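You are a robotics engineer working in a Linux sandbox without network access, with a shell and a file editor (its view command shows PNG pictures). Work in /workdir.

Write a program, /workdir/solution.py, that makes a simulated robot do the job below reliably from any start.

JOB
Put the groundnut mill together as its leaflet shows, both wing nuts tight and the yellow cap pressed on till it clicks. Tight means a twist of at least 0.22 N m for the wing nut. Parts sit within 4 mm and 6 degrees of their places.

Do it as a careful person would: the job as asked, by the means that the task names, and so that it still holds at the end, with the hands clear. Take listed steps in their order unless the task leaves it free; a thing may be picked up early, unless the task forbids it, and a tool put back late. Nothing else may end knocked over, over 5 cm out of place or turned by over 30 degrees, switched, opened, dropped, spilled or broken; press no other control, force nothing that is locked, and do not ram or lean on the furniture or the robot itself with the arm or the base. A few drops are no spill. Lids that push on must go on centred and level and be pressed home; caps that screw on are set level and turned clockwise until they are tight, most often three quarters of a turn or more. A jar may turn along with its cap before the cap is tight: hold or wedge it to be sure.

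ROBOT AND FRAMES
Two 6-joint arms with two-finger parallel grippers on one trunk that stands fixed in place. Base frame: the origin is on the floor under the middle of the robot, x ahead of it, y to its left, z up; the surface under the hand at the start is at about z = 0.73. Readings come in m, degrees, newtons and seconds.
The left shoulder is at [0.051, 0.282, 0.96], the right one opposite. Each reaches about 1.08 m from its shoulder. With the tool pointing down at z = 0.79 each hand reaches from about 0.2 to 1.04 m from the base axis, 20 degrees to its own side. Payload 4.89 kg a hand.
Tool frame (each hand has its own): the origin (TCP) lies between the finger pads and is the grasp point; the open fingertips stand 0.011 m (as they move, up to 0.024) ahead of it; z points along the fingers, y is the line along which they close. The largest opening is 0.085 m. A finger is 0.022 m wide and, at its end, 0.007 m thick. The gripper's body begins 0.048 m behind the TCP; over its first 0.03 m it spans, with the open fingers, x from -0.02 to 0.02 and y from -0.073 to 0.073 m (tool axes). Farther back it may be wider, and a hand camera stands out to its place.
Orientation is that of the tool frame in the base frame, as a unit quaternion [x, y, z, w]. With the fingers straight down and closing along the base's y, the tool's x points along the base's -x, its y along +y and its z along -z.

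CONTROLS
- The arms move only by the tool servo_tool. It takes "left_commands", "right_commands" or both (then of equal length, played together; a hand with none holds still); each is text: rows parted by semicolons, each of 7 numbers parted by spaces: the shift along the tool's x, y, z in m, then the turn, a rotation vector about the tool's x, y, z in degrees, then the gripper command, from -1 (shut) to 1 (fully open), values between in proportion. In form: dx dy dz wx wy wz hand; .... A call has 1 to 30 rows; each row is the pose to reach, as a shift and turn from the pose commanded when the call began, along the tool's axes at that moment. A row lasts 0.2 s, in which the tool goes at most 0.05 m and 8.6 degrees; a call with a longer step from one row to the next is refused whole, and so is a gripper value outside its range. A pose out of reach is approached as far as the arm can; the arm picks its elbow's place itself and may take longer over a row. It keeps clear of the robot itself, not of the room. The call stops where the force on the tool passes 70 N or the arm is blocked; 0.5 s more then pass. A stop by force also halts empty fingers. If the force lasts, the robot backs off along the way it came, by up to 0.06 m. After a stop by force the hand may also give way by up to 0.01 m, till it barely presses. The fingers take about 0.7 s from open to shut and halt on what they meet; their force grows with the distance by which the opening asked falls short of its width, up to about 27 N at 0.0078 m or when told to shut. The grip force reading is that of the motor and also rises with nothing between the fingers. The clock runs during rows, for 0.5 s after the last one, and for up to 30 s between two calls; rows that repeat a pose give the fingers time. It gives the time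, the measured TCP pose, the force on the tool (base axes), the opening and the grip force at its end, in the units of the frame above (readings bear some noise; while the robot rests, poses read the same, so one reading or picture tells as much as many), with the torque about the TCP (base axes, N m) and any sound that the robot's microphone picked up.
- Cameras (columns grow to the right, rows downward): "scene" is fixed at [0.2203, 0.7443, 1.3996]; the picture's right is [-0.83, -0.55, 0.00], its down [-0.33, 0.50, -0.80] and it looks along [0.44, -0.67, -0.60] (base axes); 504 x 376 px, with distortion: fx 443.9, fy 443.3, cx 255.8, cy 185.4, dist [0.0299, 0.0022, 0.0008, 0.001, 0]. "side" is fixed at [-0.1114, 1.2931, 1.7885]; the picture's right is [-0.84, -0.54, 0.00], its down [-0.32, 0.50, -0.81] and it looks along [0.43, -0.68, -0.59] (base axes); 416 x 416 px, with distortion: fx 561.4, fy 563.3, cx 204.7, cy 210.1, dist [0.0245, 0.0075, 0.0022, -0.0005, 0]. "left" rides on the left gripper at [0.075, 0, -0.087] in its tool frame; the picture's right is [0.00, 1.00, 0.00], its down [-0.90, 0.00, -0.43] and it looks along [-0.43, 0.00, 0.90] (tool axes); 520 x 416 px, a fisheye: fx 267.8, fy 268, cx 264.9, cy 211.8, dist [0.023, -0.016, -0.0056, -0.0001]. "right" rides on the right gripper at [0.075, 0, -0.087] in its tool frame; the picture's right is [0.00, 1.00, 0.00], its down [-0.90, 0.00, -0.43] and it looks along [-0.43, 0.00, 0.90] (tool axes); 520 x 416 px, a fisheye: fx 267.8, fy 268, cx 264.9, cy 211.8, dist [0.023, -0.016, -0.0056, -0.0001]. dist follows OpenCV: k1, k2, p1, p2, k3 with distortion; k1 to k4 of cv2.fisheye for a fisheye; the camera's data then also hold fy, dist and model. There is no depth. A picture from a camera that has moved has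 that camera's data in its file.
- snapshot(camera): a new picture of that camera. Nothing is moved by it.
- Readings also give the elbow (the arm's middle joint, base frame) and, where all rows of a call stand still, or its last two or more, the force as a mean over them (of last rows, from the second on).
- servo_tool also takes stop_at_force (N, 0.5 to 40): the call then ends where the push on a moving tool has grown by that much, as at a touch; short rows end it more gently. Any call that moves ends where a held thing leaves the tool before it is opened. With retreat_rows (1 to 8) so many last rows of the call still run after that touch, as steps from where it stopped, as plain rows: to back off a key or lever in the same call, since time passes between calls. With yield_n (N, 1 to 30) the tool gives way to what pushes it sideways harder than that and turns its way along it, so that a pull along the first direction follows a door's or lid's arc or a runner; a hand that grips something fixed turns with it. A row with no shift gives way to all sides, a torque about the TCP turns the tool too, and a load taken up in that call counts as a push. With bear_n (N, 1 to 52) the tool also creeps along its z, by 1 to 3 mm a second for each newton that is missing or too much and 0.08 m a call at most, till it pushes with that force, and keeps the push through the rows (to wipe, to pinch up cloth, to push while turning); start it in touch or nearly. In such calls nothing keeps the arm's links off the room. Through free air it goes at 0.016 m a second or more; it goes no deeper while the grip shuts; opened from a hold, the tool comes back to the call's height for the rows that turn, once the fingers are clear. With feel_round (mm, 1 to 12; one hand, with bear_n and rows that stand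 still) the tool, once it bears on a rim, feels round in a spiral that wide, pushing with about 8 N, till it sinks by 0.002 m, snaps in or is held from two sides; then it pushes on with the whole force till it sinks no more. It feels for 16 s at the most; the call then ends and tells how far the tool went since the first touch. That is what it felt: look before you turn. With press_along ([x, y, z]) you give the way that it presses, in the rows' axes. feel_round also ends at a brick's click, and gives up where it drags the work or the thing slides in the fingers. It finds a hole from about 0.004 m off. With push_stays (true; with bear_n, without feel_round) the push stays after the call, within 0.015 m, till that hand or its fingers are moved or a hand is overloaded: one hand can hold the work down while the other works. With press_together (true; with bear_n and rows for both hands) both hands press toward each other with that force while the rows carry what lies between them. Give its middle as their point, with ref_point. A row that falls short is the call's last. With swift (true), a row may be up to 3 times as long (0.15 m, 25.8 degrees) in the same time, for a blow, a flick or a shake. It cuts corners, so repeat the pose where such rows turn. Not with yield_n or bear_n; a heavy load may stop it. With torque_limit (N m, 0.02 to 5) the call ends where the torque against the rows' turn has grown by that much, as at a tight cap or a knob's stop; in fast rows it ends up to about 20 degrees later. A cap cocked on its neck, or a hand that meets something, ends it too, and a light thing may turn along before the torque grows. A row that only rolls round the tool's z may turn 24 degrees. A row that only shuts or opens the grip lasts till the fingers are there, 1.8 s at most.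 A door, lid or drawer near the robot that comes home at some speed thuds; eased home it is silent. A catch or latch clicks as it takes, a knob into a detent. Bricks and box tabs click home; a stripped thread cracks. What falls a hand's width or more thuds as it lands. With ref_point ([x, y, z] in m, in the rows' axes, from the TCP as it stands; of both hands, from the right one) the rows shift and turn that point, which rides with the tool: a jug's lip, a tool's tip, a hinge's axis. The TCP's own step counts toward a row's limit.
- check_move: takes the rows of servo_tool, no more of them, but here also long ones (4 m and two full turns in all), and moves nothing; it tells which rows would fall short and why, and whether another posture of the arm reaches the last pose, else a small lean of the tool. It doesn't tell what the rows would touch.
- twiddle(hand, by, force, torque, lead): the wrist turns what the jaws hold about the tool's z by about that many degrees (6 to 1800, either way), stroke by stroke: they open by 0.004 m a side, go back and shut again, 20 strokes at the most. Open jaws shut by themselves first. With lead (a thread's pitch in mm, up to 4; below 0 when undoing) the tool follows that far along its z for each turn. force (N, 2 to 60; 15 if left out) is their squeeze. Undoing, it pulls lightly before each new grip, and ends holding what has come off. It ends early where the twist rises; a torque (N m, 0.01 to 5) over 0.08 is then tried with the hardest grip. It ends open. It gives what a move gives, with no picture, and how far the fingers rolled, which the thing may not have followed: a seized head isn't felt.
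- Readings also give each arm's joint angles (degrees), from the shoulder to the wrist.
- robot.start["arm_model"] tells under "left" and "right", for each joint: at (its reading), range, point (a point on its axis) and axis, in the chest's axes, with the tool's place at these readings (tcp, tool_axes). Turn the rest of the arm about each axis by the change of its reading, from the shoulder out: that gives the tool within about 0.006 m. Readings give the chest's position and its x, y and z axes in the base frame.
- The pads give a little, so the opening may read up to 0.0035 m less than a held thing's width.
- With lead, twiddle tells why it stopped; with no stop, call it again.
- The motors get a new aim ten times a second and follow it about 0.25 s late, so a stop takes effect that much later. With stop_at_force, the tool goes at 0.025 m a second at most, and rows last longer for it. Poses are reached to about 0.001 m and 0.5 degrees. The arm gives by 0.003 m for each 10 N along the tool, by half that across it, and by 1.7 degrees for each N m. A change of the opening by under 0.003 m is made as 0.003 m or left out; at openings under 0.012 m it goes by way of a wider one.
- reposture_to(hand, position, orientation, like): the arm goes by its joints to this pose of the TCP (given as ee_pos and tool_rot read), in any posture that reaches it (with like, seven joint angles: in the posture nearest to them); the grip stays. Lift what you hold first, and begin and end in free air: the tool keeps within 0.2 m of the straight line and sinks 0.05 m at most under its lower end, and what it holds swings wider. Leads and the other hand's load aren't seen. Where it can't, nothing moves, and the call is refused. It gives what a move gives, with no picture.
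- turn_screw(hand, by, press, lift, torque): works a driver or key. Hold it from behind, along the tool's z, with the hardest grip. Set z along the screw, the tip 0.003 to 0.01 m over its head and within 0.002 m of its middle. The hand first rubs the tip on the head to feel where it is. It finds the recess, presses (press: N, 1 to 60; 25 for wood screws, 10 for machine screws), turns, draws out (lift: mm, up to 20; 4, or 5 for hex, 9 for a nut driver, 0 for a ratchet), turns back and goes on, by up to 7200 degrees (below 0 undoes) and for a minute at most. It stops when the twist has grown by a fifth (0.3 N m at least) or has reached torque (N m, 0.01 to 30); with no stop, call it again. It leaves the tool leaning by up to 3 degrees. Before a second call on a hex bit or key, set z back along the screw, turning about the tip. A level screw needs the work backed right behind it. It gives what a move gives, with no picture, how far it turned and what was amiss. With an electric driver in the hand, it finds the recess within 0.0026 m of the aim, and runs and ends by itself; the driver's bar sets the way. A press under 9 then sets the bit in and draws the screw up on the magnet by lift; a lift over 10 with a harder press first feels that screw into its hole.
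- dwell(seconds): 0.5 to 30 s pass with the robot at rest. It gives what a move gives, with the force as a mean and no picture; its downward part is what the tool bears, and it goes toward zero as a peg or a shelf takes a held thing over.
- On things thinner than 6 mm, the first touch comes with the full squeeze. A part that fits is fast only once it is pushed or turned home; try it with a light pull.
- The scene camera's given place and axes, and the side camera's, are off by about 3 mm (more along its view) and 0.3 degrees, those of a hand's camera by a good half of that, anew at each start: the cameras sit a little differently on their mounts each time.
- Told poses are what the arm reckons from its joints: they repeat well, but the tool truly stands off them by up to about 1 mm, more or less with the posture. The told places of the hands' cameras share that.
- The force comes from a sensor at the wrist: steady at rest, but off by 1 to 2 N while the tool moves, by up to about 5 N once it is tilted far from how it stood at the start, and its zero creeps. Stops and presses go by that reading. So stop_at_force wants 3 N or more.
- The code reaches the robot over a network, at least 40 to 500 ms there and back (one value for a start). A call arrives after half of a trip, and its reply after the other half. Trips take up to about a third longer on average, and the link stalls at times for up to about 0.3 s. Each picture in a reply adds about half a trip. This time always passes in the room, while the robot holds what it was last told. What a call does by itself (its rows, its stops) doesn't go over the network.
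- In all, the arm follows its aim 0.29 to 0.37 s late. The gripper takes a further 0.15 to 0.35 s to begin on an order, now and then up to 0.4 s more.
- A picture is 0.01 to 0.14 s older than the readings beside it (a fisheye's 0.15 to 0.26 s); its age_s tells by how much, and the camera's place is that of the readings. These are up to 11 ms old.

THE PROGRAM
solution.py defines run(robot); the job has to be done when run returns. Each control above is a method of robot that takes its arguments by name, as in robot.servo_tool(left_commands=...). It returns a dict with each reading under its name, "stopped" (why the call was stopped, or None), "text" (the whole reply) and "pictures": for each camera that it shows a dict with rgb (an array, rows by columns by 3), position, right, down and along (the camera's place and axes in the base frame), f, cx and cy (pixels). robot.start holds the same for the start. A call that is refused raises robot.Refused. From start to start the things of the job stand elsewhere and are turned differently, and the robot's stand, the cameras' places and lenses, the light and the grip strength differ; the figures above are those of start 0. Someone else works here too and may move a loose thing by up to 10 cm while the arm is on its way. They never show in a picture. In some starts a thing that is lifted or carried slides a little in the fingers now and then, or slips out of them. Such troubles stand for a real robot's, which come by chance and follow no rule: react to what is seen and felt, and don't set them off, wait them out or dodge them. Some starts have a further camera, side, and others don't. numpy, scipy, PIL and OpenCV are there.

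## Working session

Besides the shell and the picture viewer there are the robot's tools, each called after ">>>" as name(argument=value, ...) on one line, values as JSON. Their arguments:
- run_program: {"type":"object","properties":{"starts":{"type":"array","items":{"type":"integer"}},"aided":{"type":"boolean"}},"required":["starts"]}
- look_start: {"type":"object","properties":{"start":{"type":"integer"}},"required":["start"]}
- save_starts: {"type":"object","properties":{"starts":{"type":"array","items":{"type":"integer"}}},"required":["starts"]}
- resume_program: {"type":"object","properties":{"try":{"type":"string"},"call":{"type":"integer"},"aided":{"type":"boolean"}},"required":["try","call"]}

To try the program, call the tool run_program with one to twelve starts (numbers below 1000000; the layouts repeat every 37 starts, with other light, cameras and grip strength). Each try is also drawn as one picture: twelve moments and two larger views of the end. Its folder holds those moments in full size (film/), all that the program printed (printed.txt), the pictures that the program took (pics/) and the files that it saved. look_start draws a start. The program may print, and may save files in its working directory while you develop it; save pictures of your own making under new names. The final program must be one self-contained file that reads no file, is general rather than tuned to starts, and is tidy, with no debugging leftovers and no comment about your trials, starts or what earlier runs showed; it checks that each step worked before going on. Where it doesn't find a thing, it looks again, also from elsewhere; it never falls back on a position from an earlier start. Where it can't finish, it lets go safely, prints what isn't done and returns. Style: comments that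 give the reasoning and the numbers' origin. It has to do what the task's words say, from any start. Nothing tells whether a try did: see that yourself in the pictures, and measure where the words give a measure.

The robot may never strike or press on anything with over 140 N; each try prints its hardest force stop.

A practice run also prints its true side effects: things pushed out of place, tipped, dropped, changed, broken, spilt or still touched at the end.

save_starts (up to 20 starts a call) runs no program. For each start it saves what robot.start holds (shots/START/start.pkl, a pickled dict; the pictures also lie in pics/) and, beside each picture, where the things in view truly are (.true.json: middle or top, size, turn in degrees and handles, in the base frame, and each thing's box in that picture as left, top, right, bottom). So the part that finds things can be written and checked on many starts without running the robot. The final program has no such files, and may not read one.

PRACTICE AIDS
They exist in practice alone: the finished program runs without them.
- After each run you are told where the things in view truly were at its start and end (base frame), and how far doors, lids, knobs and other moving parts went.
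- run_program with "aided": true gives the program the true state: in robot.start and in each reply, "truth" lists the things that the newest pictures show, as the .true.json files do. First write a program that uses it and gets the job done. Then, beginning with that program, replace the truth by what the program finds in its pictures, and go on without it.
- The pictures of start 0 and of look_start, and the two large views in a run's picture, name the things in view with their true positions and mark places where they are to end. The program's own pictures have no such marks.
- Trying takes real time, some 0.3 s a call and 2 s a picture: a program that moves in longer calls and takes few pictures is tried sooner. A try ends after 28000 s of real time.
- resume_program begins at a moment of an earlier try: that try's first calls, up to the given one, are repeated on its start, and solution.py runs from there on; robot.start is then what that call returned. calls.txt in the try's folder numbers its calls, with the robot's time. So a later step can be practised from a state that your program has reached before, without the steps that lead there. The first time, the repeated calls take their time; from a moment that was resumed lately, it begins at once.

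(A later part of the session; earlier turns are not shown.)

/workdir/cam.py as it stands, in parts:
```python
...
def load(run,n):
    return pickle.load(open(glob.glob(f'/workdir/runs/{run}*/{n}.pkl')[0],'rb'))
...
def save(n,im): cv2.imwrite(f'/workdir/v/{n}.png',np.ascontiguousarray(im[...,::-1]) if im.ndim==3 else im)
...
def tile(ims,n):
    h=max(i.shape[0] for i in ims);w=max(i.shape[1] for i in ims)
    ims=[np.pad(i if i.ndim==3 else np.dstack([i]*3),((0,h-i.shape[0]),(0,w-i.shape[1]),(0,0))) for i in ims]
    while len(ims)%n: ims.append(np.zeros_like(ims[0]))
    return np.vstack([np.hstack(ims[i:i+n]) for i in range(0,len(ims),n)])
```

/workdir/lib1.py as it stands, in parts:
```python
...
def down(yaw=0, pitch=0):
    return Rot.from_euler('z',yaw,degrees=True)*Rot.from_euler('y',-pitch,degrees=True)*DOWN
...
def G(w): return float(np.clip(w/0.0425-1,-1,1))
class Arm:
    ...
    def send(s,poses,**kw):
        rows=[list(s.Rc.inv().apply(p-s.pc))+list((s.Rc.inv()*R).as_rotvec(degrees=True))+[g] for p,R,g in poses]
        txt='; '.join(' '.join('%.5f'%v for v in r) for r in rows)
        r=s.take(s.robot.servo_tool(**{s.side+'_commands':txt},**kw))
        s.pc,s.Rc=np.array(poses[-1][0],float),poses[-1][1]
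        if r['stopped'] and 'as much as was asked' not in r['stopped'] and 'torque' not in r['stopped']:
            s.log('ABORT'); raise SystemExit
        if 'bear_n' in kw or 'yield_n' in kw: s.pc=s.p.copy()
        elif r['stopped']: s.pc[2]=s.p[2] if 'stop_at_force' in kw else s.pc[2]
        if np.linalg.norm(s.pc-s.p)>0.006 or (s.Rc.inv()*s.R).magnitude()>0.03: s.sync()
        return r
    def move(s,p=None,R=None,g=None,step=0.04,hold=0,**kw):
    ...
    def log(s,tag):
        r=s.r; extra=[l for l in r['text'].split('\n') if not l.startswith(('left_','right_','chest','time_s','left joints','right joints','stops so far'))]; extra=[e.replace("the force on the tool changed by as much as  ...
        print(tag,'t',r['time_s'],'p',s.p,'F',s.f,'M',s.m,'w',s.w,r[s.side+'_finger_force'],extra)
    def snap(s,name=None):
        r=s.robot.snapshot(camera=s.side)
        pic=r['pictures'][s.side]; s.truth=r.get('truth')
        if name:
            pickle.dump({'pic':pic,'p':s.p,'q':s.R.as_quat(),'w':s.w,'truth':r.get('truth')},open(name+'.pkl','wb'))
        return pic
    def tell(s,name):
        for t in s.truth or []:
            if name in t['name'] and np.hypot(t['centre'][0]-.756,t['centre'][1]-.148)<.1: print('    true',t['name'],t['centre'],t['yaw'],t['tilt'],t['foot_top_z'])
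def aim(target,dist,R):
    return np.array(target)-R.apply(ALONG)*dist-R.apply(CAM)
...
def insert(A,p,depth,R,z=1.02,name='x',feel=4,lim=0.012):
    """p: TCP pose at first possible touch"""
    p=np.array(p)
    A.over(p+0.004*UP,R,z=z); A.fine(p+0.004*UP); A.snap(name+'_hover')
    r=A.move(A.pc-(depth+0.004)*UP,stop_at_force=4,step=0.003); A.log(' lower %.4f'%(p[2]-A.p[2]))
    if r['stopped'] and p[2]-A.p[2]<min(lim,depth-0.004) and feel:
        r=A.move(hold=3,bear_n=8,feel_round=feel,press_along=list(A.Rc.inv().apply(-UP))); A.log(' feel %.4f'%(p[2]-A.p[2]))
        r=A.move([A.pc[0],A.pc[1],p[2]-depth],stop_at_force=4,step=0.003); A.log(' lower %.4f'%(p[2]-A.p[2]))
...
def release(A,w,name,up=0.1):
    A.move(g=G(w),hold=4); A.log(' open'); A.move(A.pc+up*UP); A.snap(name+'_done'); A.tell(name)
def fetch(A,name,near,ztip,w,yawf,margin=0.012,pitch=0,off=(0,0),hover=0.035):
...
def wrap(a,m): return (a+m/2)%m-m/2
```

>>> run_program(starts=[0], aided=true)

```text
start 0: the program ran to its end; ended at 69 s after 41 calls; force stops 0; side effects: gm bush is still touched; picture: runs/012_start0/film.png
truly, at the start (base frame, m): mill base middle [0.756, 0.148, 0.823], turned -89.0 degrees; paste pan middle [0.822, 0.354, 0.747], turned -29.0 degrees; spindle bush middle [0.891, 0.162, 0.748], turned 90.0 degrees; mill spindle middle [0.81, -0.058, 0.843], turned -95.0 degrees; grinding burr middle [0.559, 0.392, 0.737], turned -104.0 degrees; feed worm middle [0.512, 0.303, 0.75], turned -180.0 degrees; post spacer middle [0.504, -0.05, 0.762], turned -5.0 degrees; post spacer middle [0.775, -0.16, 0.762], turned -173.0 degrees; post spacer middle [0.915, -0.046, 0.762], turned -109.0 degrees; post spacer middle [0.707, -0.099, 0.762],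 turned 104.0 degrees; grinding plate middle [0.637, 0.149, 0.736], turned -89.0 degrees; mill hopper middle [0.668, 0.352, 0.76], turned -89.0 degrees; mill bridge middle [0.539, 0.077, 0.736], turned 72.0 degrees; mill crank middle [0.596, -0.092, 0.759], turned 1.0 degrees; wing nut middle [0.908, 0.077, 0.739], turned -84.0 degrees; wing nut middle [0.521, -0.146, 0.739], turned 160.0 degrees
truly, at the end (base frame, m): mill base middle [0.756, 0.148, 0.823], turned -89.0 degrees; paste pan middle [0.755, 0.148, 0.761], turned -73.0 degrees; spindle bush middle [0.756, 0.147, 0.767], turned 92.0 degrees; mill spindle middle [0.81, -0.058, 0.843], turned -95.0 degrees; grinding burr middle [0.559, 0.392, 0.737], turned -104.0 degrees; feed worm middle [0.512, 0.303, 0.75], turned -180.0 degrees; post spacer middle [0.504, -0.05, 0.762], turned -5.0 degrees; post spacer middle [0.775, -0.16, 0.762], turned -173.0 degrees; post spacer middle [0.915, -0.046, 0.762], turned -109.0 degrees; post spacer middle [0.707, -0.099, 0.762], turned 104.0 degrees; grinding plate middle [0.637, 0.149, 0.736], turned -89.0 degrees; mill hopper middle [0.668, 0.352, 0.76], turned -89.0 degrees; mill bridge middle [0.539, 0.077, 0.736], turned 72.0 degrees; mill crank middle [0.596, -0.092, 0.759], turned 1.0 degrees; wing nut middle [0.908, 0.077, 0.739], turned -84.0 degrees; wing nut middle [0.521, -0.146, 0.739], turned 160.0 degrees
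PAN
 down t 14.7 p [0.8214 0.3548 0.7685] F [-0.1 -0.1  0.5] M [ 0.03 -0.01  0.01] w 0.0583 0.1 []
 grip t 16.8 p [0.8214 0.3548 0.7688] F [ 0.  -0.2  0.2] M [0.01 0.01 0.  ] w 0.0482 26.8 []
 lower 0.0303 t 30.7 p [0.7554 0.1478 0.7825] F [-0.3 -0.4  0.3] M [ 0.05 -0.04  0.01] w 0.0482 26.6 ['stopped in row 14 (left hand): F']
 open t 32.9 p [0.7553 0.1477 0.7825] F [-0.2  0.  -0.2] M [ 0.01 -0.01  0.01] w 0.0576 0.1 []
    true paste pan [0.755, 0.148, 0.761] -73.0 0 [0.744, 0.778]
BUSH
 down t 46.5 p [0.8917 0.1621 0.7798] F [0.  0.  0.7] M [0.   0.   0.01] w 0.0428 0.1 []
 grip t 48.6 p [0.8917 0.162  0.7799] F [-0.3  0.1  0.3] M [-0.06 -0.01  0.  ] w 0.0324 26.5 []
 lower 0.0019 t 60.1 p [0.7563 0.1477 0.822 ] F [-0.8 -1.4 -0.3] M [0.02 0.07 0.01] w 0.0324 26.8 ['stopped in row 4 (left hand): F']
ABORT t 69.1 p [0.7557 0.1468 0.7984] F [0.1 0.3 0.3] M [-0.02 -0.01  0.  ] w 0.0324 27.3 ['the left tool went since the first touch: [-0.0004, -0.0006, -0.0003]', 'stopped in row 4 (left hand): it sank and bears again, or is held from two sides; the commanded pose is now the measured one']
```

```bash
cd /workdir; head -16 runs/012*/printed.txt | cut -c1-200; tail -1 runs/012*/calls.txt
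```

```text
PAN
 down t 14.7 p [0.8214 0.3548 0.7685] F [-0.1 -0.1  0.5] M [ 0.03 -0.01  0.01] w 0.0583 0.1 []
 grip t 16.8 p [0.8214 0.3548 0.7688] F [ 0.  -0.2  0.2] M [0.01 0.01 0.  ] w 0.0482 26.8 []
 lower 0.0303 t 30.7 p [0.7554 0.1478 0.7825] F [-0.3 -0.4  0.3] M [ 0.05 -0.04  0.01] w 0.0482 26.6 ['stopped in row 14 (left hand): F']
 open t 32.9 p [0.7553 0.1477 0.7825] F [-0.2  0.  -0.2] M [ 0.01 -0.01  0.01] w 0.0576 0.1 []
    true paste pan [0.755, 0.148, 0.761] -73.0 0 [0.744, 0.778]
BUSH
 down t 46.5 p [0.8917 0.1621 0.7798] F [0.  0.  0.7] M [0.   0.   0.01] w 0.0428 0.1 []
 grip t 48.6 p [0.8917 0.162  0.7799] F [-0.3  0.1  0.3] M [-0.06 -0.01  0.  ] w 0.0324 26.5 []
 lower 0.0019 t 60.1 p [0.7563 0.1477 0.822 ] F [-0.8 -1.4 -0.3] M [0.02 0.07 0.01] w 0.0324 26.8 ['stopped in row 4 (left hand): F']
ABORT t 69.1 p [0.7557 0.1468 0.7984] F [0.1 0.3 0.3] M [-0.02 -0.01  0.  ] w 0.0324 27.3 ['the left tool went since the first touch: [-0.0004, -0.0006, -0.0003]', 'stopped in row 4 (left hand): it sa
41 69.1 s servo_tool
```

```bash
cd /workdir; sed -i "s/and 'torque' not in r\['stopped'\]:/and 'torque' not in r['stopped'] and 'bear_n' not in kw:/" lib1.py
cat > exp1.py <<'E'
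def run(robot):
    L=Arm(robot,'left'); Rr=Arm(robot,'right')
    B=np.array([0.7557,0.148,0.73]); U=np.array([np.cos(np.radians(91)),np.sin(np.radians(91)),0])
    def obs(n):
        R=down(55,35); home=Rr.pc.copy(); Rr.move(aim(B+[0,0,0.14],0.30,R),R); Rr.snap(n); Rr.move(home)
    def pan():
        Rr.move([0.55,-0.25,1.05])
        h,_,_=fetch(L,'pan',[0.822,0.354],0.747,0.048,0,margin=0.010)
        insert(L,B+h+[0,0,0.044],0.036,down(-45),name='pan'); release(L,0.058,'pan')
    def bush():
        h,_,_=fetch(L,'bush',[0.891,0.162],0.756,0.031,-45)
        insert(L,B+h+[0,0,0.044],0.032,down(-45),name='bush'); release(L,0.042,'bush')
    def spindle():
        h,_,_=fetch(L,'spindle',[0.81,-0.058],0.895,0.012,-5,margin=0.02)
        insert(L,B+h+[0,0,0.041],0.045,down(-5),name='spindle',z=0.99); release(L,0.035,'spindle',0.08)
    def burr():
        h,gy,y=fetch(L,'burr',[0.559,0.392],0.7325,0.0575,0)
        insert(L,B+h+[0,0,0.223],0.085,down(wrap(gy-96-y,60)),name='burr',z=1.03,lim=0.045); release(L,0.07,'burr')
    def worm():
        h,gy,y=fetch(L,'worm',[0.512,0.303],0.752,0.025,0)
        insert(L,B+h+[0,0,0.223],0.11,down(wrap(gy-96-y,60)),name='worm',z=1.03,lim=0.045); release(L,0.036,'worm')
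    def spacer(xy,sg,depth):
        h,gy,y=fetch(L,'spacer',xy,0.778,0.018,0)
        insert(L,B+h+sg*0.068*U+[0,0,0.187],depth,down(0),name=f'spacer{sg}{depth}',z=1.07); release(L,0.03,'spacer',0.12)
    def plate():
        h,gy,y=fetch(L,'plate',[0.637,0.149],0.732,0.071,lambda y:y,margin=0.013)
        insert(L,B+h+[0,0,0.187],0.04,down(-89),name='plate',z=1.03); release(L,0.084,'plate')
    def hopper():
        h,gy,y=fetch(L,'hopper',[0.668,0.352],0.783,0.003,0,margin=0.014,pitch=38,off=(0,-0.043))
        L.snap('hopper_held')
        h=Rot.from_euler('z',-60,degrees=True).apply(h)
        L.move(L.pc+0.1*UP)
        insert(L,B+h+[0,0,0.223],0.15,down(-60,38),name='hopper',z=1.07,lim=0); release(L,0.015,'hopper',0.12)
    def bridge():
        h,gy,y=fetch(L,'bridge',[0.539,0.077],0.732,0.032,lambda y:y)
        insert(L,B+h+[0,0,0.223],0.075,down(91),name='bridge',z=1.03,lim=0.05); release(L,0.045,'bridge')
    def nut():
        h,gy,y=fetch(L,'nut',[0.908,0.077],0.7335,0.017,lambda y:wrap(y,180))
        L.snap('nut_held')
        insert(L,B+h+0.068*U+[0,0,0.187],0.02,down(90),name='nut',z=1.03,feel=0)
    steps=[pan,bush,spindle,burr,worm,lambda:spacer([0.504,-0.05],1,0.115),lambda:spacer([0.707,-0.099],-1,0.115),lambda:obs('o1'),plate,hopper,lambda:obs('o2'),
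       lambda:spacer([0.775,-0.16],1,0.1),lambda:spacer([0.915,-0.046],-1,0.1),bridge,lambda:obs('o3'),nut]
    for k,s in enumerate(steps):
        if k>=FIRST: print('STEP',k,s.__name__); s()
E
(cat lib1.py; echo FIRST=0; cat exp1.py) > solution.py
```

```text
(no output)
```

>>> run_program(starts=[0], aided=true)

```text
start 0: the program ran to its end; ended at 47 s after 31 calls; force stops 0; side effects: none; picture: runs/013_start0/film.png
truly, at the start (base frame, m): mill base middle [0.756, 0.148, 0.823], turned -89.0 degrees; paste pan middle [0.822, 0.354, 0.747], turned -29.0 degrees; spindle bush middle [0.891, 0.162, 0.748], turned 90.0 degrees; mill spindle middle [0.81, -0.058, 0.843], turned -95.0 degrees; grinding burr middle [0.559, 0.392, 0.737], turned -104.0 degrees; feed worm middle [0.512, 0.303, 0.75], turned -180.0 degrees; post spacer middle [0.504, -0.05, 0.762], turned -5.0 degrees; post spacer middle [0.775, -0.16, 0.762], turned -173.0 degrees; post spacer middle [0.915, -0.046, 0.762], turned -109.0 degrees; post spacer middle [0.707, -0.099, 0.762], turned 104.0 degrees; grinding plate middle [0.637, 0.149, 0.736], turned -89.0 degrees; mill hopper middle [0.668, 0.352, 0.76], turned -89.0 degrees; mill bridge middle [0.539, 0.077, 0.736], turned 72.0 degrees; mill crank middle [0.596, -0.092, 0.759], turned 1.0 degrees; wing nut middle [0.908, 0.077, 0.739], turned -84.0 degrees; wing nut middle [0.521, -0.146, 0.739], turned 160.0 degrees
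truly, at the end (base frame, m): mill base middle [0.756, 0.148, 0.823], turned -89.0 degrees; paste pan middle [0.756, 0.148, 0.761], turned -74.0 degrees; spindle bush middle [0.946, 0.248, 0.744], turned 97.0 degrees; mill spindle middle [0.81, -0.058, 0.843], turned -95.0 degrees; grinding burr middle [0.559, 0.392, 0.737], turned -104.0 degrees; feed worm middle [0.512, 0.303, 0.75], turned -180.0 degrees; post spacer middle [0.504, -0.05, 0.762], turned -5.0 degrees; post spacer middle [0.775, -0.16, 0.762], turned -173.0 degrees; post spacer middle [0.915, -0.046, 0.762], turned -109.0 degrees; post spacer middle [0.707, -0.099, 0.762], turned 104.0 degrees; grinding plate middle [0.637, 0.149, 0.736], turned -89.0 degrees; mill hopper middle [0.668, 0.352, 0.76], turned -89.0 degrees; mill bridge middle [0.539, 0.077, 0.736], turned 72.0 degrees; mill crank middle [0.596, -0.092, 0.759], turned 1.0 degrees; wing nut middle [0.908, 0.077, 0.739], turned -84.0 degrees; wing nut middle [0.521, -0.146, 0.739], turned 160.0 degrees
STEP 0 pan
 down t 12.2 p [0.8223 0.3541 0.7682] F [ 0.5  0.2 -0.2] M [-0.03  0.09  0.01] w 0.0583 0.0 []
 grip t 14.3 p [0.8223 0.3541 0.7684] F [-0.1 -0.1  0.1] M [-0.01 -0.02  0.  ] w 0.0482 26.5 []
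 lower 0.0300 t 28.3 p [0.7561 0.1475 0.7824] F [0.7 0.  0.6] M [0.   0.07 0.02] w 0.0482 27.0 ['stopped in row 14 (left hand): F']
 open t 30.6 p [0.7561 0.1475 0.7825] F [0.  0.  0.5] M [0.01 0.02 0.01] w 0.0576 0.0 []
    true paste pan [0.756, 0.148, 0.761] -74.0 0 [0.744, 0.778]
STEP 1 bush
 down t 42.7 p [0.8913 0.1622 0.779 ] F [-0.5  0.7  0.2] M [-0.1  -0.07  0.01] w 0.0428 0.1 []
 grip t 44.8 p [0.8914 0.1622 0.7791] F [0.1 0.6 0.2] M [-0.08  0.01  0.  ] w 0.0324 26.5 []
ABORT t 46.9 p [0.8916 0.1615 0.9876] F [ 0.   0.1 -0.3] M [-0.02  0.   -0.01] w 0.0 20.0 ['heard: thud', 'stopped in row 7 (left hand): the held thing left the tool; the commanded pose is now the measured one']
```

```bash
cd /workdir; grep -v -e ' down' -e ' grip' runs/013*/printed.txt | head -32 | cut -c1-200; tail -1 runs/013*/calls.txt
```

```text
STEP 0 pan
 lower 0.0300 t 28.3 p [0.7561 0.1475 0.7824] F [0.7 0.  0.6] M [0.   0.07 0.02] w 0.0482 27.0 ['stopped in row 14 (left hand): F']
 open t 30.6 p [0.7561 0.1475 0.7825] F [0.  0.  0.5] M [0.01 0.02 0.01] w 0.0576 0.0 []
    true paste pan [0.756, 0.148, 0.761] -74.0 0 [0.744, 0.778]
STEP 1 bush
ABORT t 46.9 p [0.8916 0.1615 0.9876] F [ 0.   0.1 -0.3] M [-0.02  0.   -0.01] w 0.0 20.0 ['heard: thud', 'stopped in row 7 (left hand): the held thing left the tool; the commanded pose is now the mea
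31 46.9 s servo_tool
```

>>> run_program(starts=[37,74,111], aided=true)

```text
start 37: the program ran to its end; ended at 286 s after 170 calls; force stops 0; side effects: none; picture: runs/014_start37/film.png
truly, at the start (base frame, m): mill base middle [0.756, 0.148, 0.823], turned -89.0 degrees; paste pan middle [0.822, 0.354, 0.747], turned -29.0 degrees; spindle bush middle [0.891, 0.162, 0.748], turned 90.0 degrees; mill spindle middle [0.81, -0.058, 0.843], turned -95.0 degrees; grinding burr middle [0.559, 0.392, 0.737], turned -104.0 degrees; feed worm middle [0.512, 0.303, 0.75], turned -180.0 degrees; post spacer middle [0.504, -0.05, 0.762], turned -5.0 degrees; post spacer middle [0.775, -0.16, 0.762], turned -173.0 degrees; post spacer middle [0.915, -0.046, 0.762], turned -109.0 degrees; post spacer middle [0.707, -0.099, 0.762], turned 104.0 degrees; grinding plate middle [0.637, 0.149, 0.736], turned -89.0 degrees; mill hopper middle [0.668, 0.352, 0.76], turned -89.0 degrees; mill bridge middle [0.539, 0.077, 0.736], turned 72.0 degrees; mill crank middle [0.596, -0.092, 0.759], turned 1.0 degrees; wing nut middle [0.908, 0.077, 0.739], turned -84.0 degrees; wing nut middle [0.521, -0.146, 0.739], turned 160.0 degrees
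truly, at the end (base frame, m): mill base middle [0.756, 0.148, 0.823], turned -89.0 degrees; paste pan middle [0.756, 0.148, 0.761], turned -72.0 degrees; spindle bush middle [0.756, 0.147, 0.767], turned 99.0 degrees; mill spindle middle [0.755, 0.147, 0.852], turned -92.0 degrees; grinding burr middle [0.756, 0.147, 0.798], turned -93.0 degrees; feed worm middle [0.756, 0.147, 0.826], turned -153.0 degrees; post spacer middle [0.754, 0.215, 0.776], turned 12.0 degrees; post spacer middle [0.775, -0.16, 0.762], turned -173.0 degrees; post spacer middle [0.915, -0.046, 0.762], turned -109.0 degrees; post spacer middle [0.757, 0.08, 0.776], turned 119.0 degrees; grinding plate middle [0.627, 0.238, 0.736], turned -89.0 degrees; mill hopper middle [0.668, 0.352, 0.76], turned -89.0 degrees; mill bridge middle [0.539, 0.077, 0.736], turned 72.0 degrees; mill crank middle [0.596, -0.092, 0.759], turned 1.0 degrees; wing nut middle [0.908, 0.077, 0.739], turned -84.0 degrees; wing nut middle [0.521, -0.146, 0.739], turned 160.0 degrees
r [0.756, 0.147, 0.798] -96.0 0 [0.791, 0.806]
STEP 4 worm
 down t 147.4 p [0.5123 0.303  0.7757] F [0.4 0.  1.1] M [0.01 0.04 0.02] w 0.0372 0.1 []
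 grip t 149.5 p [0.5122 0.303  0.7758] F [0.6 0.2 0.9] M [0.   0.1  0.02] w 0.0247 30.5 []
 lower 0.0303 t 161.5 p [0.7561 0.1479 0.9685] F [ 0.   0.  -0.2] M [-0.04  0.03  0.  ] w 0.0245 31.3 ['stopped in row 14 (left hand): F']
 feel 0.0944 t 171.8 p [0.7554 0.1471 0.9044] F [1.4 1.5 8.3] M [-0.11 -0.05  0.02] w 0.0245 30.9 ['the left tool went since the first touch: [-0.0005, -0.0005, -0.0642]']
 lower 0.0944 t 173.0 p [0.7556 0.1473 0.9044] F [1.2 1.  1.2] M [-0.08 -0.06  0.01] w 0.0245 30.4 ['stopped in row 3 (left hand): F']
 open t 175.1 p [0.7547 0.1469 0.9045] F [0.5 0.3 0.2] M [-0.06  0.07  0.  ] w 0.0355 0.1 []
    true feed worm [0.755, 0.147, 0.826] -153.0 0 [0.806, 0.846]
STEP 5 <lambda>
 down t 185.6 p [ 0.5047 -0.0498  0.8018] F [0.6 0.8 0.6] M [-0.11  0.09  0.  ] w 0.0295 0.0 []
 grip t 187.8 p [ 0.5047 -0.0498  0.8017] F [0.1 0.4 0.8] M [-0.05  0.02  0.  ] w 0.018 30.8 []
 lower 0.0018 t 199.9 p [0.7552 0.2161 0.9869] F [ 0.6  0.7 -0.2] M [-0.1   0.08 -0.01] w 0.0175 31.7 ['stopped in row 5 (left hand): F']
 feel 0.0818 t 212.6 p [0.7553 0.2156 0.9069] F [-2.7 -0.3  0.8] M [-0.09  0.08  0.02] w 0.0175 30.8 []
 lower 0.1144 t 215.8 p [0.7549 0.2155 0.8743] F [-3.2 -0.3  1.8] M [-0.12  0.03  0.02] w 0.0175 30.2 []
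 open t 217.9 p [0.7559 0.2162 0.8741] F [0.6 0.9 0.4] M [-0.09  0.07  0.02] w 0.0295 0.0 []
    true post spacer [0.754, 0.215, 0.776] 12.0 0 [0.744, 0.808]
STEP 6 <lambda>
 down t 230.0 p [ 0.7068 -0.099   0.8023] F [ 0.8 -0.4  0.3] M [0.07 0.11 0.01] w 0.0295 0.0 []
 grip t 232.3 p [ 0.7067 -0.0991  0.8022] F [ 0.5 -0.6  0.1] M [0.08 0.06 0.02] w 0.018 30.4 []
 lower 0.1142 t 249.8 p [0.757  0.0793 0.875 ] F [0.8 0.3 0.7] M [-0.06  0.11  0.02] w 0.018 30.4 []
 open t 252.0 p [0.757  0.0793 0.875 ] F [1.2 0.5 0.6] M [-0.1   0.15  0.01] w 0.0295 0.0 []
    true post spacer [0.754, 0.215, 0.776] 12.0 0 [0.744, 0.808]
    true post spacer [0.757, 0.08, 0.776] 119.0 0 [0.744, 0.808]
STEP 7 <lambda>
STEP 8 plate
 down t 282.2 p [0.6262 0.2384 0.7482] F [ 1.1 -0.1  0.4] M [0.01 0.15 0.03] w 0.0847 0.1 []
 grip t 284.5 p [0.6261 0.2383 0.7482] F [2.7 0.4 0.4] M [-0.08  0.27  0.03] w 0.0713 30.6 []
ABORT t 286.3 p [0.625  0.2383 0.8812] F [0.6 0.3 0.4] M [-0.04  0.07  0.  ] w 0.0 14.1 ['stopped in row 4 (left hand): the held thing left the tool; the commanded pose is now the measured one']

start 74: the program crashed; ended at 436 s after 226 calls; force stops 0; side effects: none; picture: runs/014_start74/film.png
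truly, at the start (base frame, m): mill base middle [0.756, 0.148, 0.823], turned -89.0 degrees; paste pan middle [0.822, 0.354, 0.747], turned -29.0 degrees; spindle bush middle [0.891, 0.162, 0.748], turned 90.0 degrees; mill spindle middle [0.81, -0.058, 0.843], turned -95.0 degrees; grinding burr middle [0.559, 0.392, 0.737], turned -104.0 degrees; feed worm middle [0.512, 0.303, 0.75], turned -180.0 degrees; post spacer middle [0.504, -0.05, 0.762], turned -5.0 degrees; post spacer middle [0.775, -0.16, 0.762], turned -173.0 degrees; post spacer middle [0.915, -0.046, 0.762], turned -109.0 degrees; post spacer middle [0.707, -0.099, 0.762], turned 104.0 degrees; grinding plate middle [0.637, 0.149, 0.736], turned -89.0 degrees; mill hopper middle [0.668, 0.352, 0.76], turned -89.0 degrees; mill bridge middle [0.539, 0.077, 0.736], turned 72.0 degrees; mill crank middle [0.596, -0.092, 0.759], turned 1.0 degrees; wing nut middle [0.908, 0.077, 0.739], turned -84.0 degrees; wing nut middle [0.521, -0.146, 0.739], turned 160.0 degrees
truly, at the end (base frame, m): mill base middle [0.756, 0.148, 0.823], turned -89.0 degrees; paste pan middle [0.755, 0.148, 0.761], turned -74.0 degrees; spindle bush middle [0.756, 0.148, 0.767], turned 89.0 degrees; mill spindle middle [0.756, 0.148, 0.852], turned -96.0 degrees; grinding burr middle [0.756, 0.148, 0.798], turned -96.0 degrees; feed worm middle [0.755, 0.148, 0.826], turned -156.0 degrees; post spacer middle [0.754, 0.216, 0.776], turned 11.0 degrees; post spacer middle [0.754, 0.216, 0.853], turned -170.0 degrees; post spacer middle [0.915, -0.046, 0.762], turned -109.0 degrees; post spacer middle [0.757, 0.08, 0.776], turned 122.0 degrees; grinding plate middle [0.755, 0.148, 0.814], turned -89.0 degrees; mill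 hopper middle [0.755, 0.148, 0.841], turned -122.0 degrees; mill bridge middle [0.539, 0.077, 0.736], turned 72.0 degrees; mill crank middle [0.596, -0.092, 0.759], turned 1.0 degrees; wing nut middle [0.908, 0.077, 0.739], turned -84.0 degrees; wing nut middle [0.521, -0.146, 0.739], turned 160.0 degrees
 20 [0.816, 0.905]
STEP 10 <lambda>
STEP 11 <lambda>
 down t 387.4 p [ 0.775  -0.1598  0.8029] F [1.  0.4 0.2] M [-0.1   0.12  0.03] w 0.03 0.1 []
 grip t 389.8 p [ 0.775  -0.1598  0.8029] F [1.3 0.4 0.5] M [-0.07  0.14  0.03] w 0.0185 19.7 []
 lower -0.0003 t 403.3 p [0.7539 0.2162 0.9902] F [ 1.1 -0.3  0.3] M [0.09 0.09 0.04] w 0.0185 20.4 ['stopped in row 3 (left hand): F']
 feel 0.0799 t 424.1 p [0.7569 0.2155 0.91  ] F [ 0.  -0.7  0.9] M [0.11 0.02 0.04] w 0.0185 19.5 ['the left tool went since the first touch: [0.0029, -0.001, -0.0801]']
 lower 0.0840 t 425.8 p [0.7565 0.2157 0.9059] F [0.7 0.1 1.5] M [-0.05  0.07  0.04] w 0.0185 20.0 ['stopped in row 4 (left hand): F']
 open t 428.5 p [0.757  0.2165 0.9074] F [1.6 2.1 3.6] M [-0.01  0.17  0.05] w 0.0305 0.0 []
    true post spacer [0.754, 0.216, 0.776] 11.0 0 [0.744, 0.808]
    true post spacer [0.754, 0.216, 0.853] -170.0 0 [0.82, 0.885]
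    true post spacer [0.757, 0.08, 0.776] 122.0 0 [0.744, 0.808]
STEP 12 <lambda>
Traceback (most recent call last):
  File "solution.py", line 154, in run
    if k>=FIRST: print('STEP',k,s.__name__); s()
                                             ~^^
  File "solution.py", line 152, in <lambda>
    lambda:spacer([0.775,-0.16],1,0.1),lambda:spacer([0.915,-0.046],-1,0.1),bridge,lambda:obs('o3'),nut]
                                              ~~~~~~^^^^^^^^^^^^^^^^^^^^^^^
  File "solution.py", line 133, in spacer
    h,gy,y=fetch(L,'spacer',xy,0.778,0.018,0)
           ~~~~~^^^^^^^^^^^^^^^^^^^^^^^^^^^^^
  File "solution.py", line 104, in fetch
    A.over(p+hover*UP,R,g=G(w+margin),z=1.03); A.fine(p+hover*UP); A.snap(name.replace(' ','')+'_pre')
                                               ~~~~~~^^^^^^^^^^^^
  File "solution.py", line 46, in fine
    s.send([(c+back,R,s.g)]*2+[(c,R,s.g)]*2)
    ~~~~~~^^^^^^^^^^^^^^^^^^^^^^^^^^^^^^^^^^
  File "solution.py", line 23, in send
    r=s.take(s.robot.servo_tool(**{s.side+'_commands':txt},**kw))
             ~~~~~~~~~~~~~~~~~~^^^^^^^^^^^^^^^^^^^^^^^^^^^^^^^^^
Refused: row 1 steps farther than a row can; nothing moved

start 111: the program crashed; ended at 403 s after 221 calls; force stops 0; side effects: none; picture: runs/014_start111/film.png
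truly, at the start (base frame, m): mill base middle [0.756, 0.148, 0.823], turned -89.0 degrees; paste pan middle [0.822, 0.354, 0.747], turned -29.0 degrees; spindle bush middle [0.891, 0.162, 0.748], turned 90.0 degrees; mill spindle middle [0.81, -0.058, 0.843], turned -95.0 degrees; grinding burr middle [0.559, 0.392, 0.737], turned -104.0 degrees; feed worm middle [0.512, 0.303, 0.75], turned -180.0 degrees; post spacer middle [0.504, -0.05, 0.762], turned -5.0 degrees; post spacer middle [0.775, -0.16, 0.762], turned -173.0 degrees; post spacer middle [0.915, -0.046, 0.762], turned -109.0 degrees; post spacer middle [0.707, -0.099, 0.762], turned 104.0 degrees; grinding plate middle [0.637, 0.149, 0.736], turned -89.0 degrees; mill hopper middle [0.668, 0.352, 0.76], turned -89.0 degrees; mill bridge middle [0.539, 0.077, 0.736], turned 72.0 degrees; mill crank middle [0.596, -0.092, 0.759], turned 1.0 degrees; wing nut middle [0.908, 0.077, 0.739], turned -84.0 degrees; wing nut middle [0.521, -0.146, 0.739], turned 160.0 degrees
truly, at the end (base frame, m): mill base middle [0.756, 0.148, 0.823], turned -89.0 degrees; paste pan middle [0.755, 0.148, 0.761], turned -74.0 degrees; spindle bush middle [0.756, 0.147, 0.767], turned 92.0 degrees; mill spindle middle [0.756, 0.147, 0.852], turned -96.0 degrees; grinding burr middle [0.756, 0.147, 0.798], turned -95.0 degrees; feed worm middle [0.756, 0.147, 0.826], turned -157.0 degrees; post spacer middle [0.754, 0.215, 0.776], turned 7.0 degrees; post spacer middle [0.754, 0.216, 0.853], turned -169.0 degrees; post spacer middle [0.915, -0.046, 0.762], turned -109.0 degrees; post spacer middle [0.757, 0.08, 0.776], turned 115.0 degrees; grinding plate middle [0.755, 0.148, 0.814], turned -89.0 degrees; mill hopper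 middle [0.755, 0.147, 0.841], turned -113.0 degrees; mill bridge middle [0.539, 0.077, 0.736], turned 72.0 degrees; mill crank middle [0.596, -0.092, 0.759], turned 1.0 degrees; wing nut middle [0.908, 0.077, 0.739], turned -84.0 degrees; wing nut middle [0.521, -0.146, 0.739], turned 160.0 degrees
]
STEP 10 <lambda>
STEP 11 <lambda>
 down t 359.1 p [ 0.7742 -0.1594  0.8019] F [-0.4 -0.5  0.8] M [ 0.09 -0.05  0.03] w 0.0301 0.1 []
 grip t 361.4 p [ 0.7742 -0.1594  0.8021] F [-0.4 -0.4  1.1] M [ 0.1  -0.05  0.02] w 0.0184 21.3 []
 lower -0.0004 t 374.3 p [0.7541 0.2168 0.9895] F [-0.4  0.4  1.5] M [-0.05 -0.03  0.02] w 0.0184 20.7 ['stopped in row 3 (left hand): F']
 feel 0.0721 t 391.4 p [0.7552 0.2154 0.917 ] F [-0.5 -0.7  0.9] M [ 0.12 -0.06  0.02] w 0.0184 20.8 ['the left tool went since the first touch: [0.0014, -0.0014, -0.0725]']
 lower 0.0832 t 393.3 p [0.7551 0.2157 0.9059] F [-0.7  0.1 -0.8] M [ 0.    0.03 -0.01] w 0.0184 21.0 ['stopped in row 6 (left hand): F']
 open t 395.6 p [0.756  0.2157 0.906 ] F [ 0.2 -0.1  0. ] M [0.02 0.03 0.  ] w 0.0304 0.2 []
    true post spacer [0.754, 0.215, 0.776] 7.0 0 [0.744, 0.808]
    true post spacer [0.754, 0.216, 0.853] -169.0 0 [0.82, 0.885]
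    true post spacer [0.757, 0.08, 0.776] 115.0 0 [0.744, 0.808]
STEP 12 <lambda>
Traceback (most recent call last):
  File "solution.py", line 154, in run
    if k>=FIRST: print('STEP',k,s.__name__); s()
                                             ~^^
  File "solution.py", line 152, in <lambda>
    lambda:spacer([0.775,-0.16],1,0.1),lambda:spacer([0.915,-0.046],-1,0.1),bridge,lambda:obs('o3'),nut]
                                              ~~~~~~^^^^^^^^^^^^^^^^^^^^^^^
  File "solution.py", line 133, in spacer
    h,gy,y=fetch(L,'spacer',xy,0.778,0.018,0)
           ~~~~~^^^^^^^^^^^^^^^^^^^^^^^^^^^^^
  File "solution.py", line 104, in fetch
    A.over(p+hover*UP,R,g=G(w+margin),z=1.03); A.fine(p+hover*UP); A.snap(name.replace(' ','')+'_pre')
                                               ~~~~~~^^^^^^^^^^^^
  File "solution.py", line 46, in fine
    s.send([(c+back,R,s.g)]*2+[(c,R,s.g)]*2)
    ~~~~~~^^^^^^^^^^^^^^^^^^^^^^^^^^^^^^^^^^
  File "solution.py", line 23, in send
    r=s.take(s.robot.servo_tool(**{s.side+'_commands':txt},**kw))
             ~~~~~~~~~~~~~~~~~~^^^^^^^^^^^^^^^^^^^^^^^^^^^^^^^^^
Refused: row 1 steps farther than a row can; nothing moved
```

```bash
cd /workdir; ls runs | tail -3; for d in $(ls -d runs/* | tail -3); do tail -1 $d/calls.txt; done
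```

```text
014_start111
014_start37
014_start74
220 402.2 s servo_tool
170 286.3 s servo_tool
225 435.6 s servo_tool
```

```bash
cd /workdir; for s in 74 111; do sed -n '/STEP 3/,/STEP 4/p;/STEP 8/,/STEP 10/p' runs/014_start$s/printed.txt | grep -v -e ' down' | cut -c1-190; done; python3 -c "
from cam import *
ims=[]
for r,n in [('014_start74','hopper_held'),('014_start74','hopper_hover'),('014_start74','hopper_done'),('014_start111','hopper_done'),('014_start111','o1'),('014_start111','o2')]:
    ims.append(load(r,n)['pic']['rgb'][::-1,::-1])
save('show',tile(ims,3))"
```

```text
STEP 3 burr
 grip t 136.8 p [0.5594 0.392  0.752 ] F [0.4 0.7 0.9] M [-0.06  0.    0.03] w 0.058 19.9 []
 lower 0.0705 t 152.7 p [0.7564 0.1488 0.9045] F [ 0.1  0.2 -1. ] M [-0.08  0.01  0.02] w 0.058 19.6 ['stopped in row 28 (left hand): F']
 open t 156.0 p [0.757  0.148  0.9043] F [0.2 0.  0.6] M [-0.01 -0.01  0.03] w 0.0703 0.0 []
    true grinding burr [0.756, 0.148, 0.798] -95.0 0 [0.791, 0.806]
STEP 4 worm
STEP 8 plate
 grip t 302.5 p [0.6366 0.1496 0.748 ] F [ 0.4 -0.7  1.9] M [0.2  0.27 0.08] w 0.0711 19.5 []
 lower 0.0307 t 317.7 p [0.7558 0.1481 0.9043] F [ 0.9 -0.8 -2.5] M [0.09 0.12 0.04] w 0.0711 19.7 ['stopped in row 15 (left hand): F']
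 open t 320.1 p [0.7552 0.1489 0.9042] F [ 1.3 -0.2  0. ] M [0.03 0.14 0.03] w 0.084 0.1 []
    true grinding plate [0.755, 0.148, 0.814] -89.0 0 [0.808, 0.82]
STEP 9 hopper
 grip t 340.1 p [0.6531 0.3094 0.8018] F [1.5 1.1 1. ] M [-0.11  0.23 -0.1 ] w 0.0039 16.3 []
 lower 0.1081 t 363.8 p [0.7108 0.1387 0.9167] F [0.7 0.9 0.5] M [-0.21  0.12 -0.08] w 0.0039 16.3 ['stopped in row 11 (left hand): F']
 open t 366.1 p [0.7109 0.1399 0.917 ] F [ 1.5  1.1 -0.9] M [-0.23  0.11 -0.06] w 0.0148 0.1 []
    true mill hopper [0.748, 0.151, 0.861] -119.0 20 [0.816, 0.905]
STEP 10 <lambda>
STEP 3 burr
 grip t 123.5 p [0.5597 0.3914 0.7525] F [ 0.7 -0.4  0.1] M [0.03 0.04 0.  ] w 0.058 20.6 []
 lower 0.0713 t 138.0 p [0.7567 0.1474 0.9042] F [ 0.3 -0.2 -0.9] M [0.06 0.06 0.  ] w 0.058 21.1 ['stopped in row 28 (left hand): F']
 open t 140.3 p [0.7568 0.1474 0.9042] F [ 0.2 -0.5  0.7] M [0.08 0.03 0.01] w 0.0704 0.1 ['heard: thud']
    true grinding burr [0.756, 0.147, 0.798] -95.0 0 [0.791, 0.806]
STEP 4 worm
STEP 8 plate
 grip t 280.8 p [0.6365 0.1487 0.7477] F [-1.9  1.   2.6] M [-0.02 -0.01  0.03] w 0.0713 20.5 []
 lower 0.0306 t 293.6 p [0.7558 0.1471 0.9041] F [-1.5 -0.6 -1.8] M [ 0.09 -0.16  0.  ] w 0.0713 20.6 ['stopped in row 15 (left hand): F']
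 open t 295.8 p [0.7558 0.1471 0.9041] F [-0.6 -0.2  0.2] M [ 0.04 -0.08  0.01] w 0.0841 0.1 []
    true grinding plate [0.755, 0.148, 0.814] -89.0 0 [0.808, 0.821]
STEP 9 hopper
 grip t 314.1 p [0.6533 0.3087 0.8013] F [-0.4 -0.8  0.1] M [ 0.08 -0.06  0.07] w 0.004 17.4 []
 lower 0.1085 t 336.8 p [0.7116 0.1386 0.9158] F [-1.5  0.2  0.9] M [-0.13 -0.07  0.01] w 0.004 18.3 ['stopped in row 11 (left hand): F']
 open t 339.0 p [0.7116 0.1387 0.9159] F [-0.8  1.3  0.4] M [-0.08 -0.07  0.02] w 0.0148 0.3 []
    true mill hopper [0.755, 0.147, 0.841] -113.0 0 [0.811, 0.871]
STEP 10 <lambda>
```

View /workdir/v/show.png

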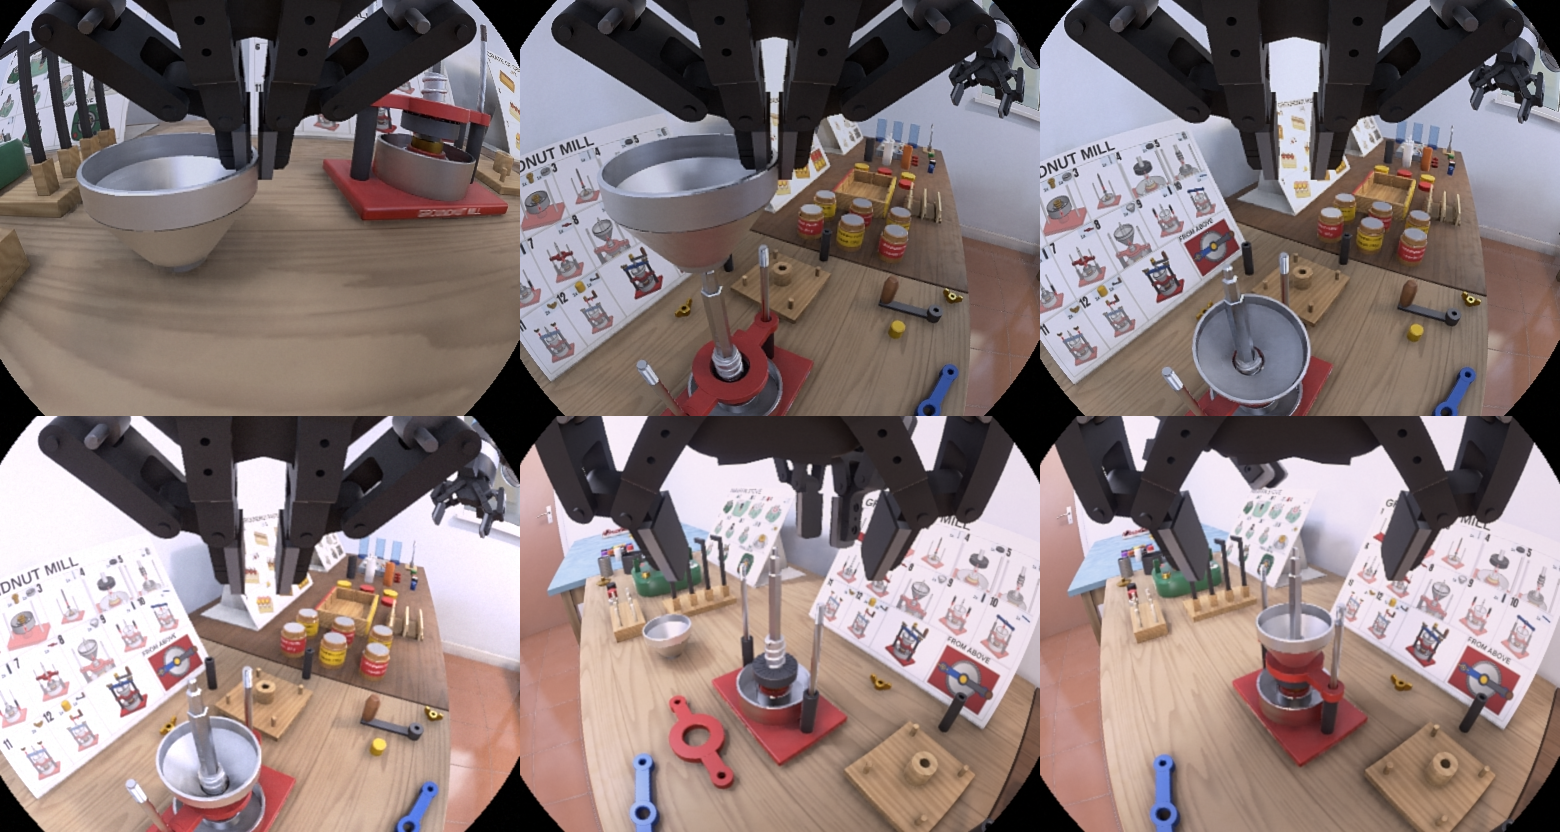

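```bash
cd /workdir; tail -9 runs/014_start111/calls.txt; python3 - <<'E'
s=open('exp1.py').read()
s=s.replace("def spacer(xy,sg,depth):","def spacer(xy,sg,depth,pitch=0):").replace("h,gy,y=fetch(L,'spacer',xy,0.778,0.018,0)","h,gy,y=fetch(L,'spacer',xy,0.778,0.018,-30,pitch=pitch)").replace("depth,down(0),name=f'spacer","depth,down(-30,pitch),name=f'spacer").replace("spacer([0.915,-0.046],-1,0.1)","spacer([0.915,-0.046],-1,0.1,28)")
s=s.replace("""name='nut',z=1.03,feel=0)
""","""name='nut',z=1.03,feel=0)
        for k in range(4):
            for a in (45,0,-45,-90):
                L.move(L.pc,down(a),bear_n=4,torque_limit=0.3); L.log(f' turn {a}')
            L.move(g=G(0.05),hold=3); L.snap(f'nut_t{k}'); L.tell('nut'); L.move(L.pc,down(0)); L.move(L.pc,down(90)); L.move(g=-1,hold=4); L.log(' regrip')
""")
open('exp1.py','w').write(s)
E
(cat lib1.py; echo FIRST=12; cat exp1.py) > solution.py
```

```text
212 391.4 s servo_tool
213 393.3 s servo_tool
214 395.6 s servo_tool
215 397.0 s servo_tool
216 397.2 s snapshot
217 397.5 s snapshot
218 398.7 s servo_tool
219 400.9 s servo_tool
220 402.2 s servo_tool
```

>>> resume_program(try="014_start111", call=216, aided=true)

```text
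start 111: the program ran to its end; ended at 406 s after 5 calls; force stops 0; side effects: none; picture: runs/015_start111/film.png
truly, at the start (base frame, m): mill base middle [0.756, 0.148, 0.823], turned -89.0 degrees; paste pan middle [0.822, 0.354, 0.747], turned -29.0 degrees; spindle bush middle [0.891, 0.162, 0.748], turned 90.0 degrees; mill spindle middle [0.81, -0.058, 0.843], turned -95.0 degrees; grinding burr middle [0.559, 0.392, 0.737], turned -104.0 degrees; feed worm middle [0.512, 0.303, 0.75], turned -180.0 degrees; post spacer middle [0.504, -0.05, 0.762], turned -5.0 degrees; post spacer middle [0.775, -0.16, 0.762], turned -173.0 degrees; post spacer middle [0.915, -0.046, 0.762], turned -109.0 degrees; post spacer middle [0.707, -0.099, 0.762], turned 104.0 degrees; grinding plate middle [0.637, 0.149, 0.736], turned -89.0 degrees; mill hopper middle [0.668, 0.352, 0.76], turned -89.0 degrees; mill bridge middle [0.539, 0.077, 0.736], turned 72.0 degrees; mill crank middle [0.596, -0.092, 0.759], turned 1.0 degrees; wing nut middle [0.908, 0.077, 0.739], turned -84.0 degrees; wing nut middle [0.521, -0.146, 0.739], turned 160.0 degrees
truly, at the end (base frame, m): mill base middle [0.756, 0.148, 0.823], turned -89.0 degrees; paste pan middle [0.755, 0.148, 0.761], turned -74.0 degrees; spindle bush middle [0.756, 0.148, 0.767], turned 92.0 degrees; mill spindle middle [0.756, 0.148, 0.852], turned -95.0 degrees; grinding burr middle [0.755, 0.147, 0.798], turned -95.0 degrees; feed worm middle [0.756, 0.147, 0.826], turned -156.0 degrees; post spacer middle [0.754, 0.215, 0.776], turned 7.0 degrees; post spacer middle [0.754, 0.216, 0.853], turned -169.0 degrees; post spacer middle [0.915, -0.046, 0.762], turned -109.0 degrees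; post spacer middle [0.757, 0.08, 0.776], turned 115.0 degrees; grinding plate middle [0.755, 0.148, 0.814], turned -89.0 degrees; mill hopper middle [0.755, 0.147, 0.841], turned -113.0 degrees; mill bridge middle [0.539, 0.077, 0.736], turned 72.0 degrees; mill crank middle [0.596, -0.092, 0.759], turned 1.0 degrees; wing nut middle [0.908, 0.077, 0.739], turned -84.0 degrees; wing nut middle [0.521, -0.146, 0.739], turned 160.0 degrees
STEP 12 <lambda>
ABORT t 405.4 p [ 0.9115 -0.0365  0.8594] F [-0.8  0.6 -1.5] M [-0.11 -0.2   0.  ] w 0.0304 0.0 ['the left forearm leant on something, up to 78 N', 'hardest press of base, trunk or arm so far: 78 N', 'stopped in row 4 (left hand): the arm was blocked (forearm on something outside); the commanded pose is now the measured one']
```

```bash
cd /workdir; ls runs/015_start111 runs/015_start111/film; python3 -c "
import cv2,glob
f=sorted(glob.glob('runs/015_start111/film/*'))[-1]
im=cv2.imread(f); print(im.shape); cv2.imwrite('v/show.png',cv2.resize(im,None,fx=1.5,fy=1.5))"
```

```text
runs/015_start111:
calls.txt
film
film.png
pics
printed.txt
solution.py

runs/015_start111/film:
00_0s.png
01_23s.png
02_39s.png
03_69s.png
04_90s.png
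05_111s.png
06_146s.png
07_175s.png
08_219s.png
09_270s.png
10_320s.png
11_406s.png
(400, 640, 3)
```

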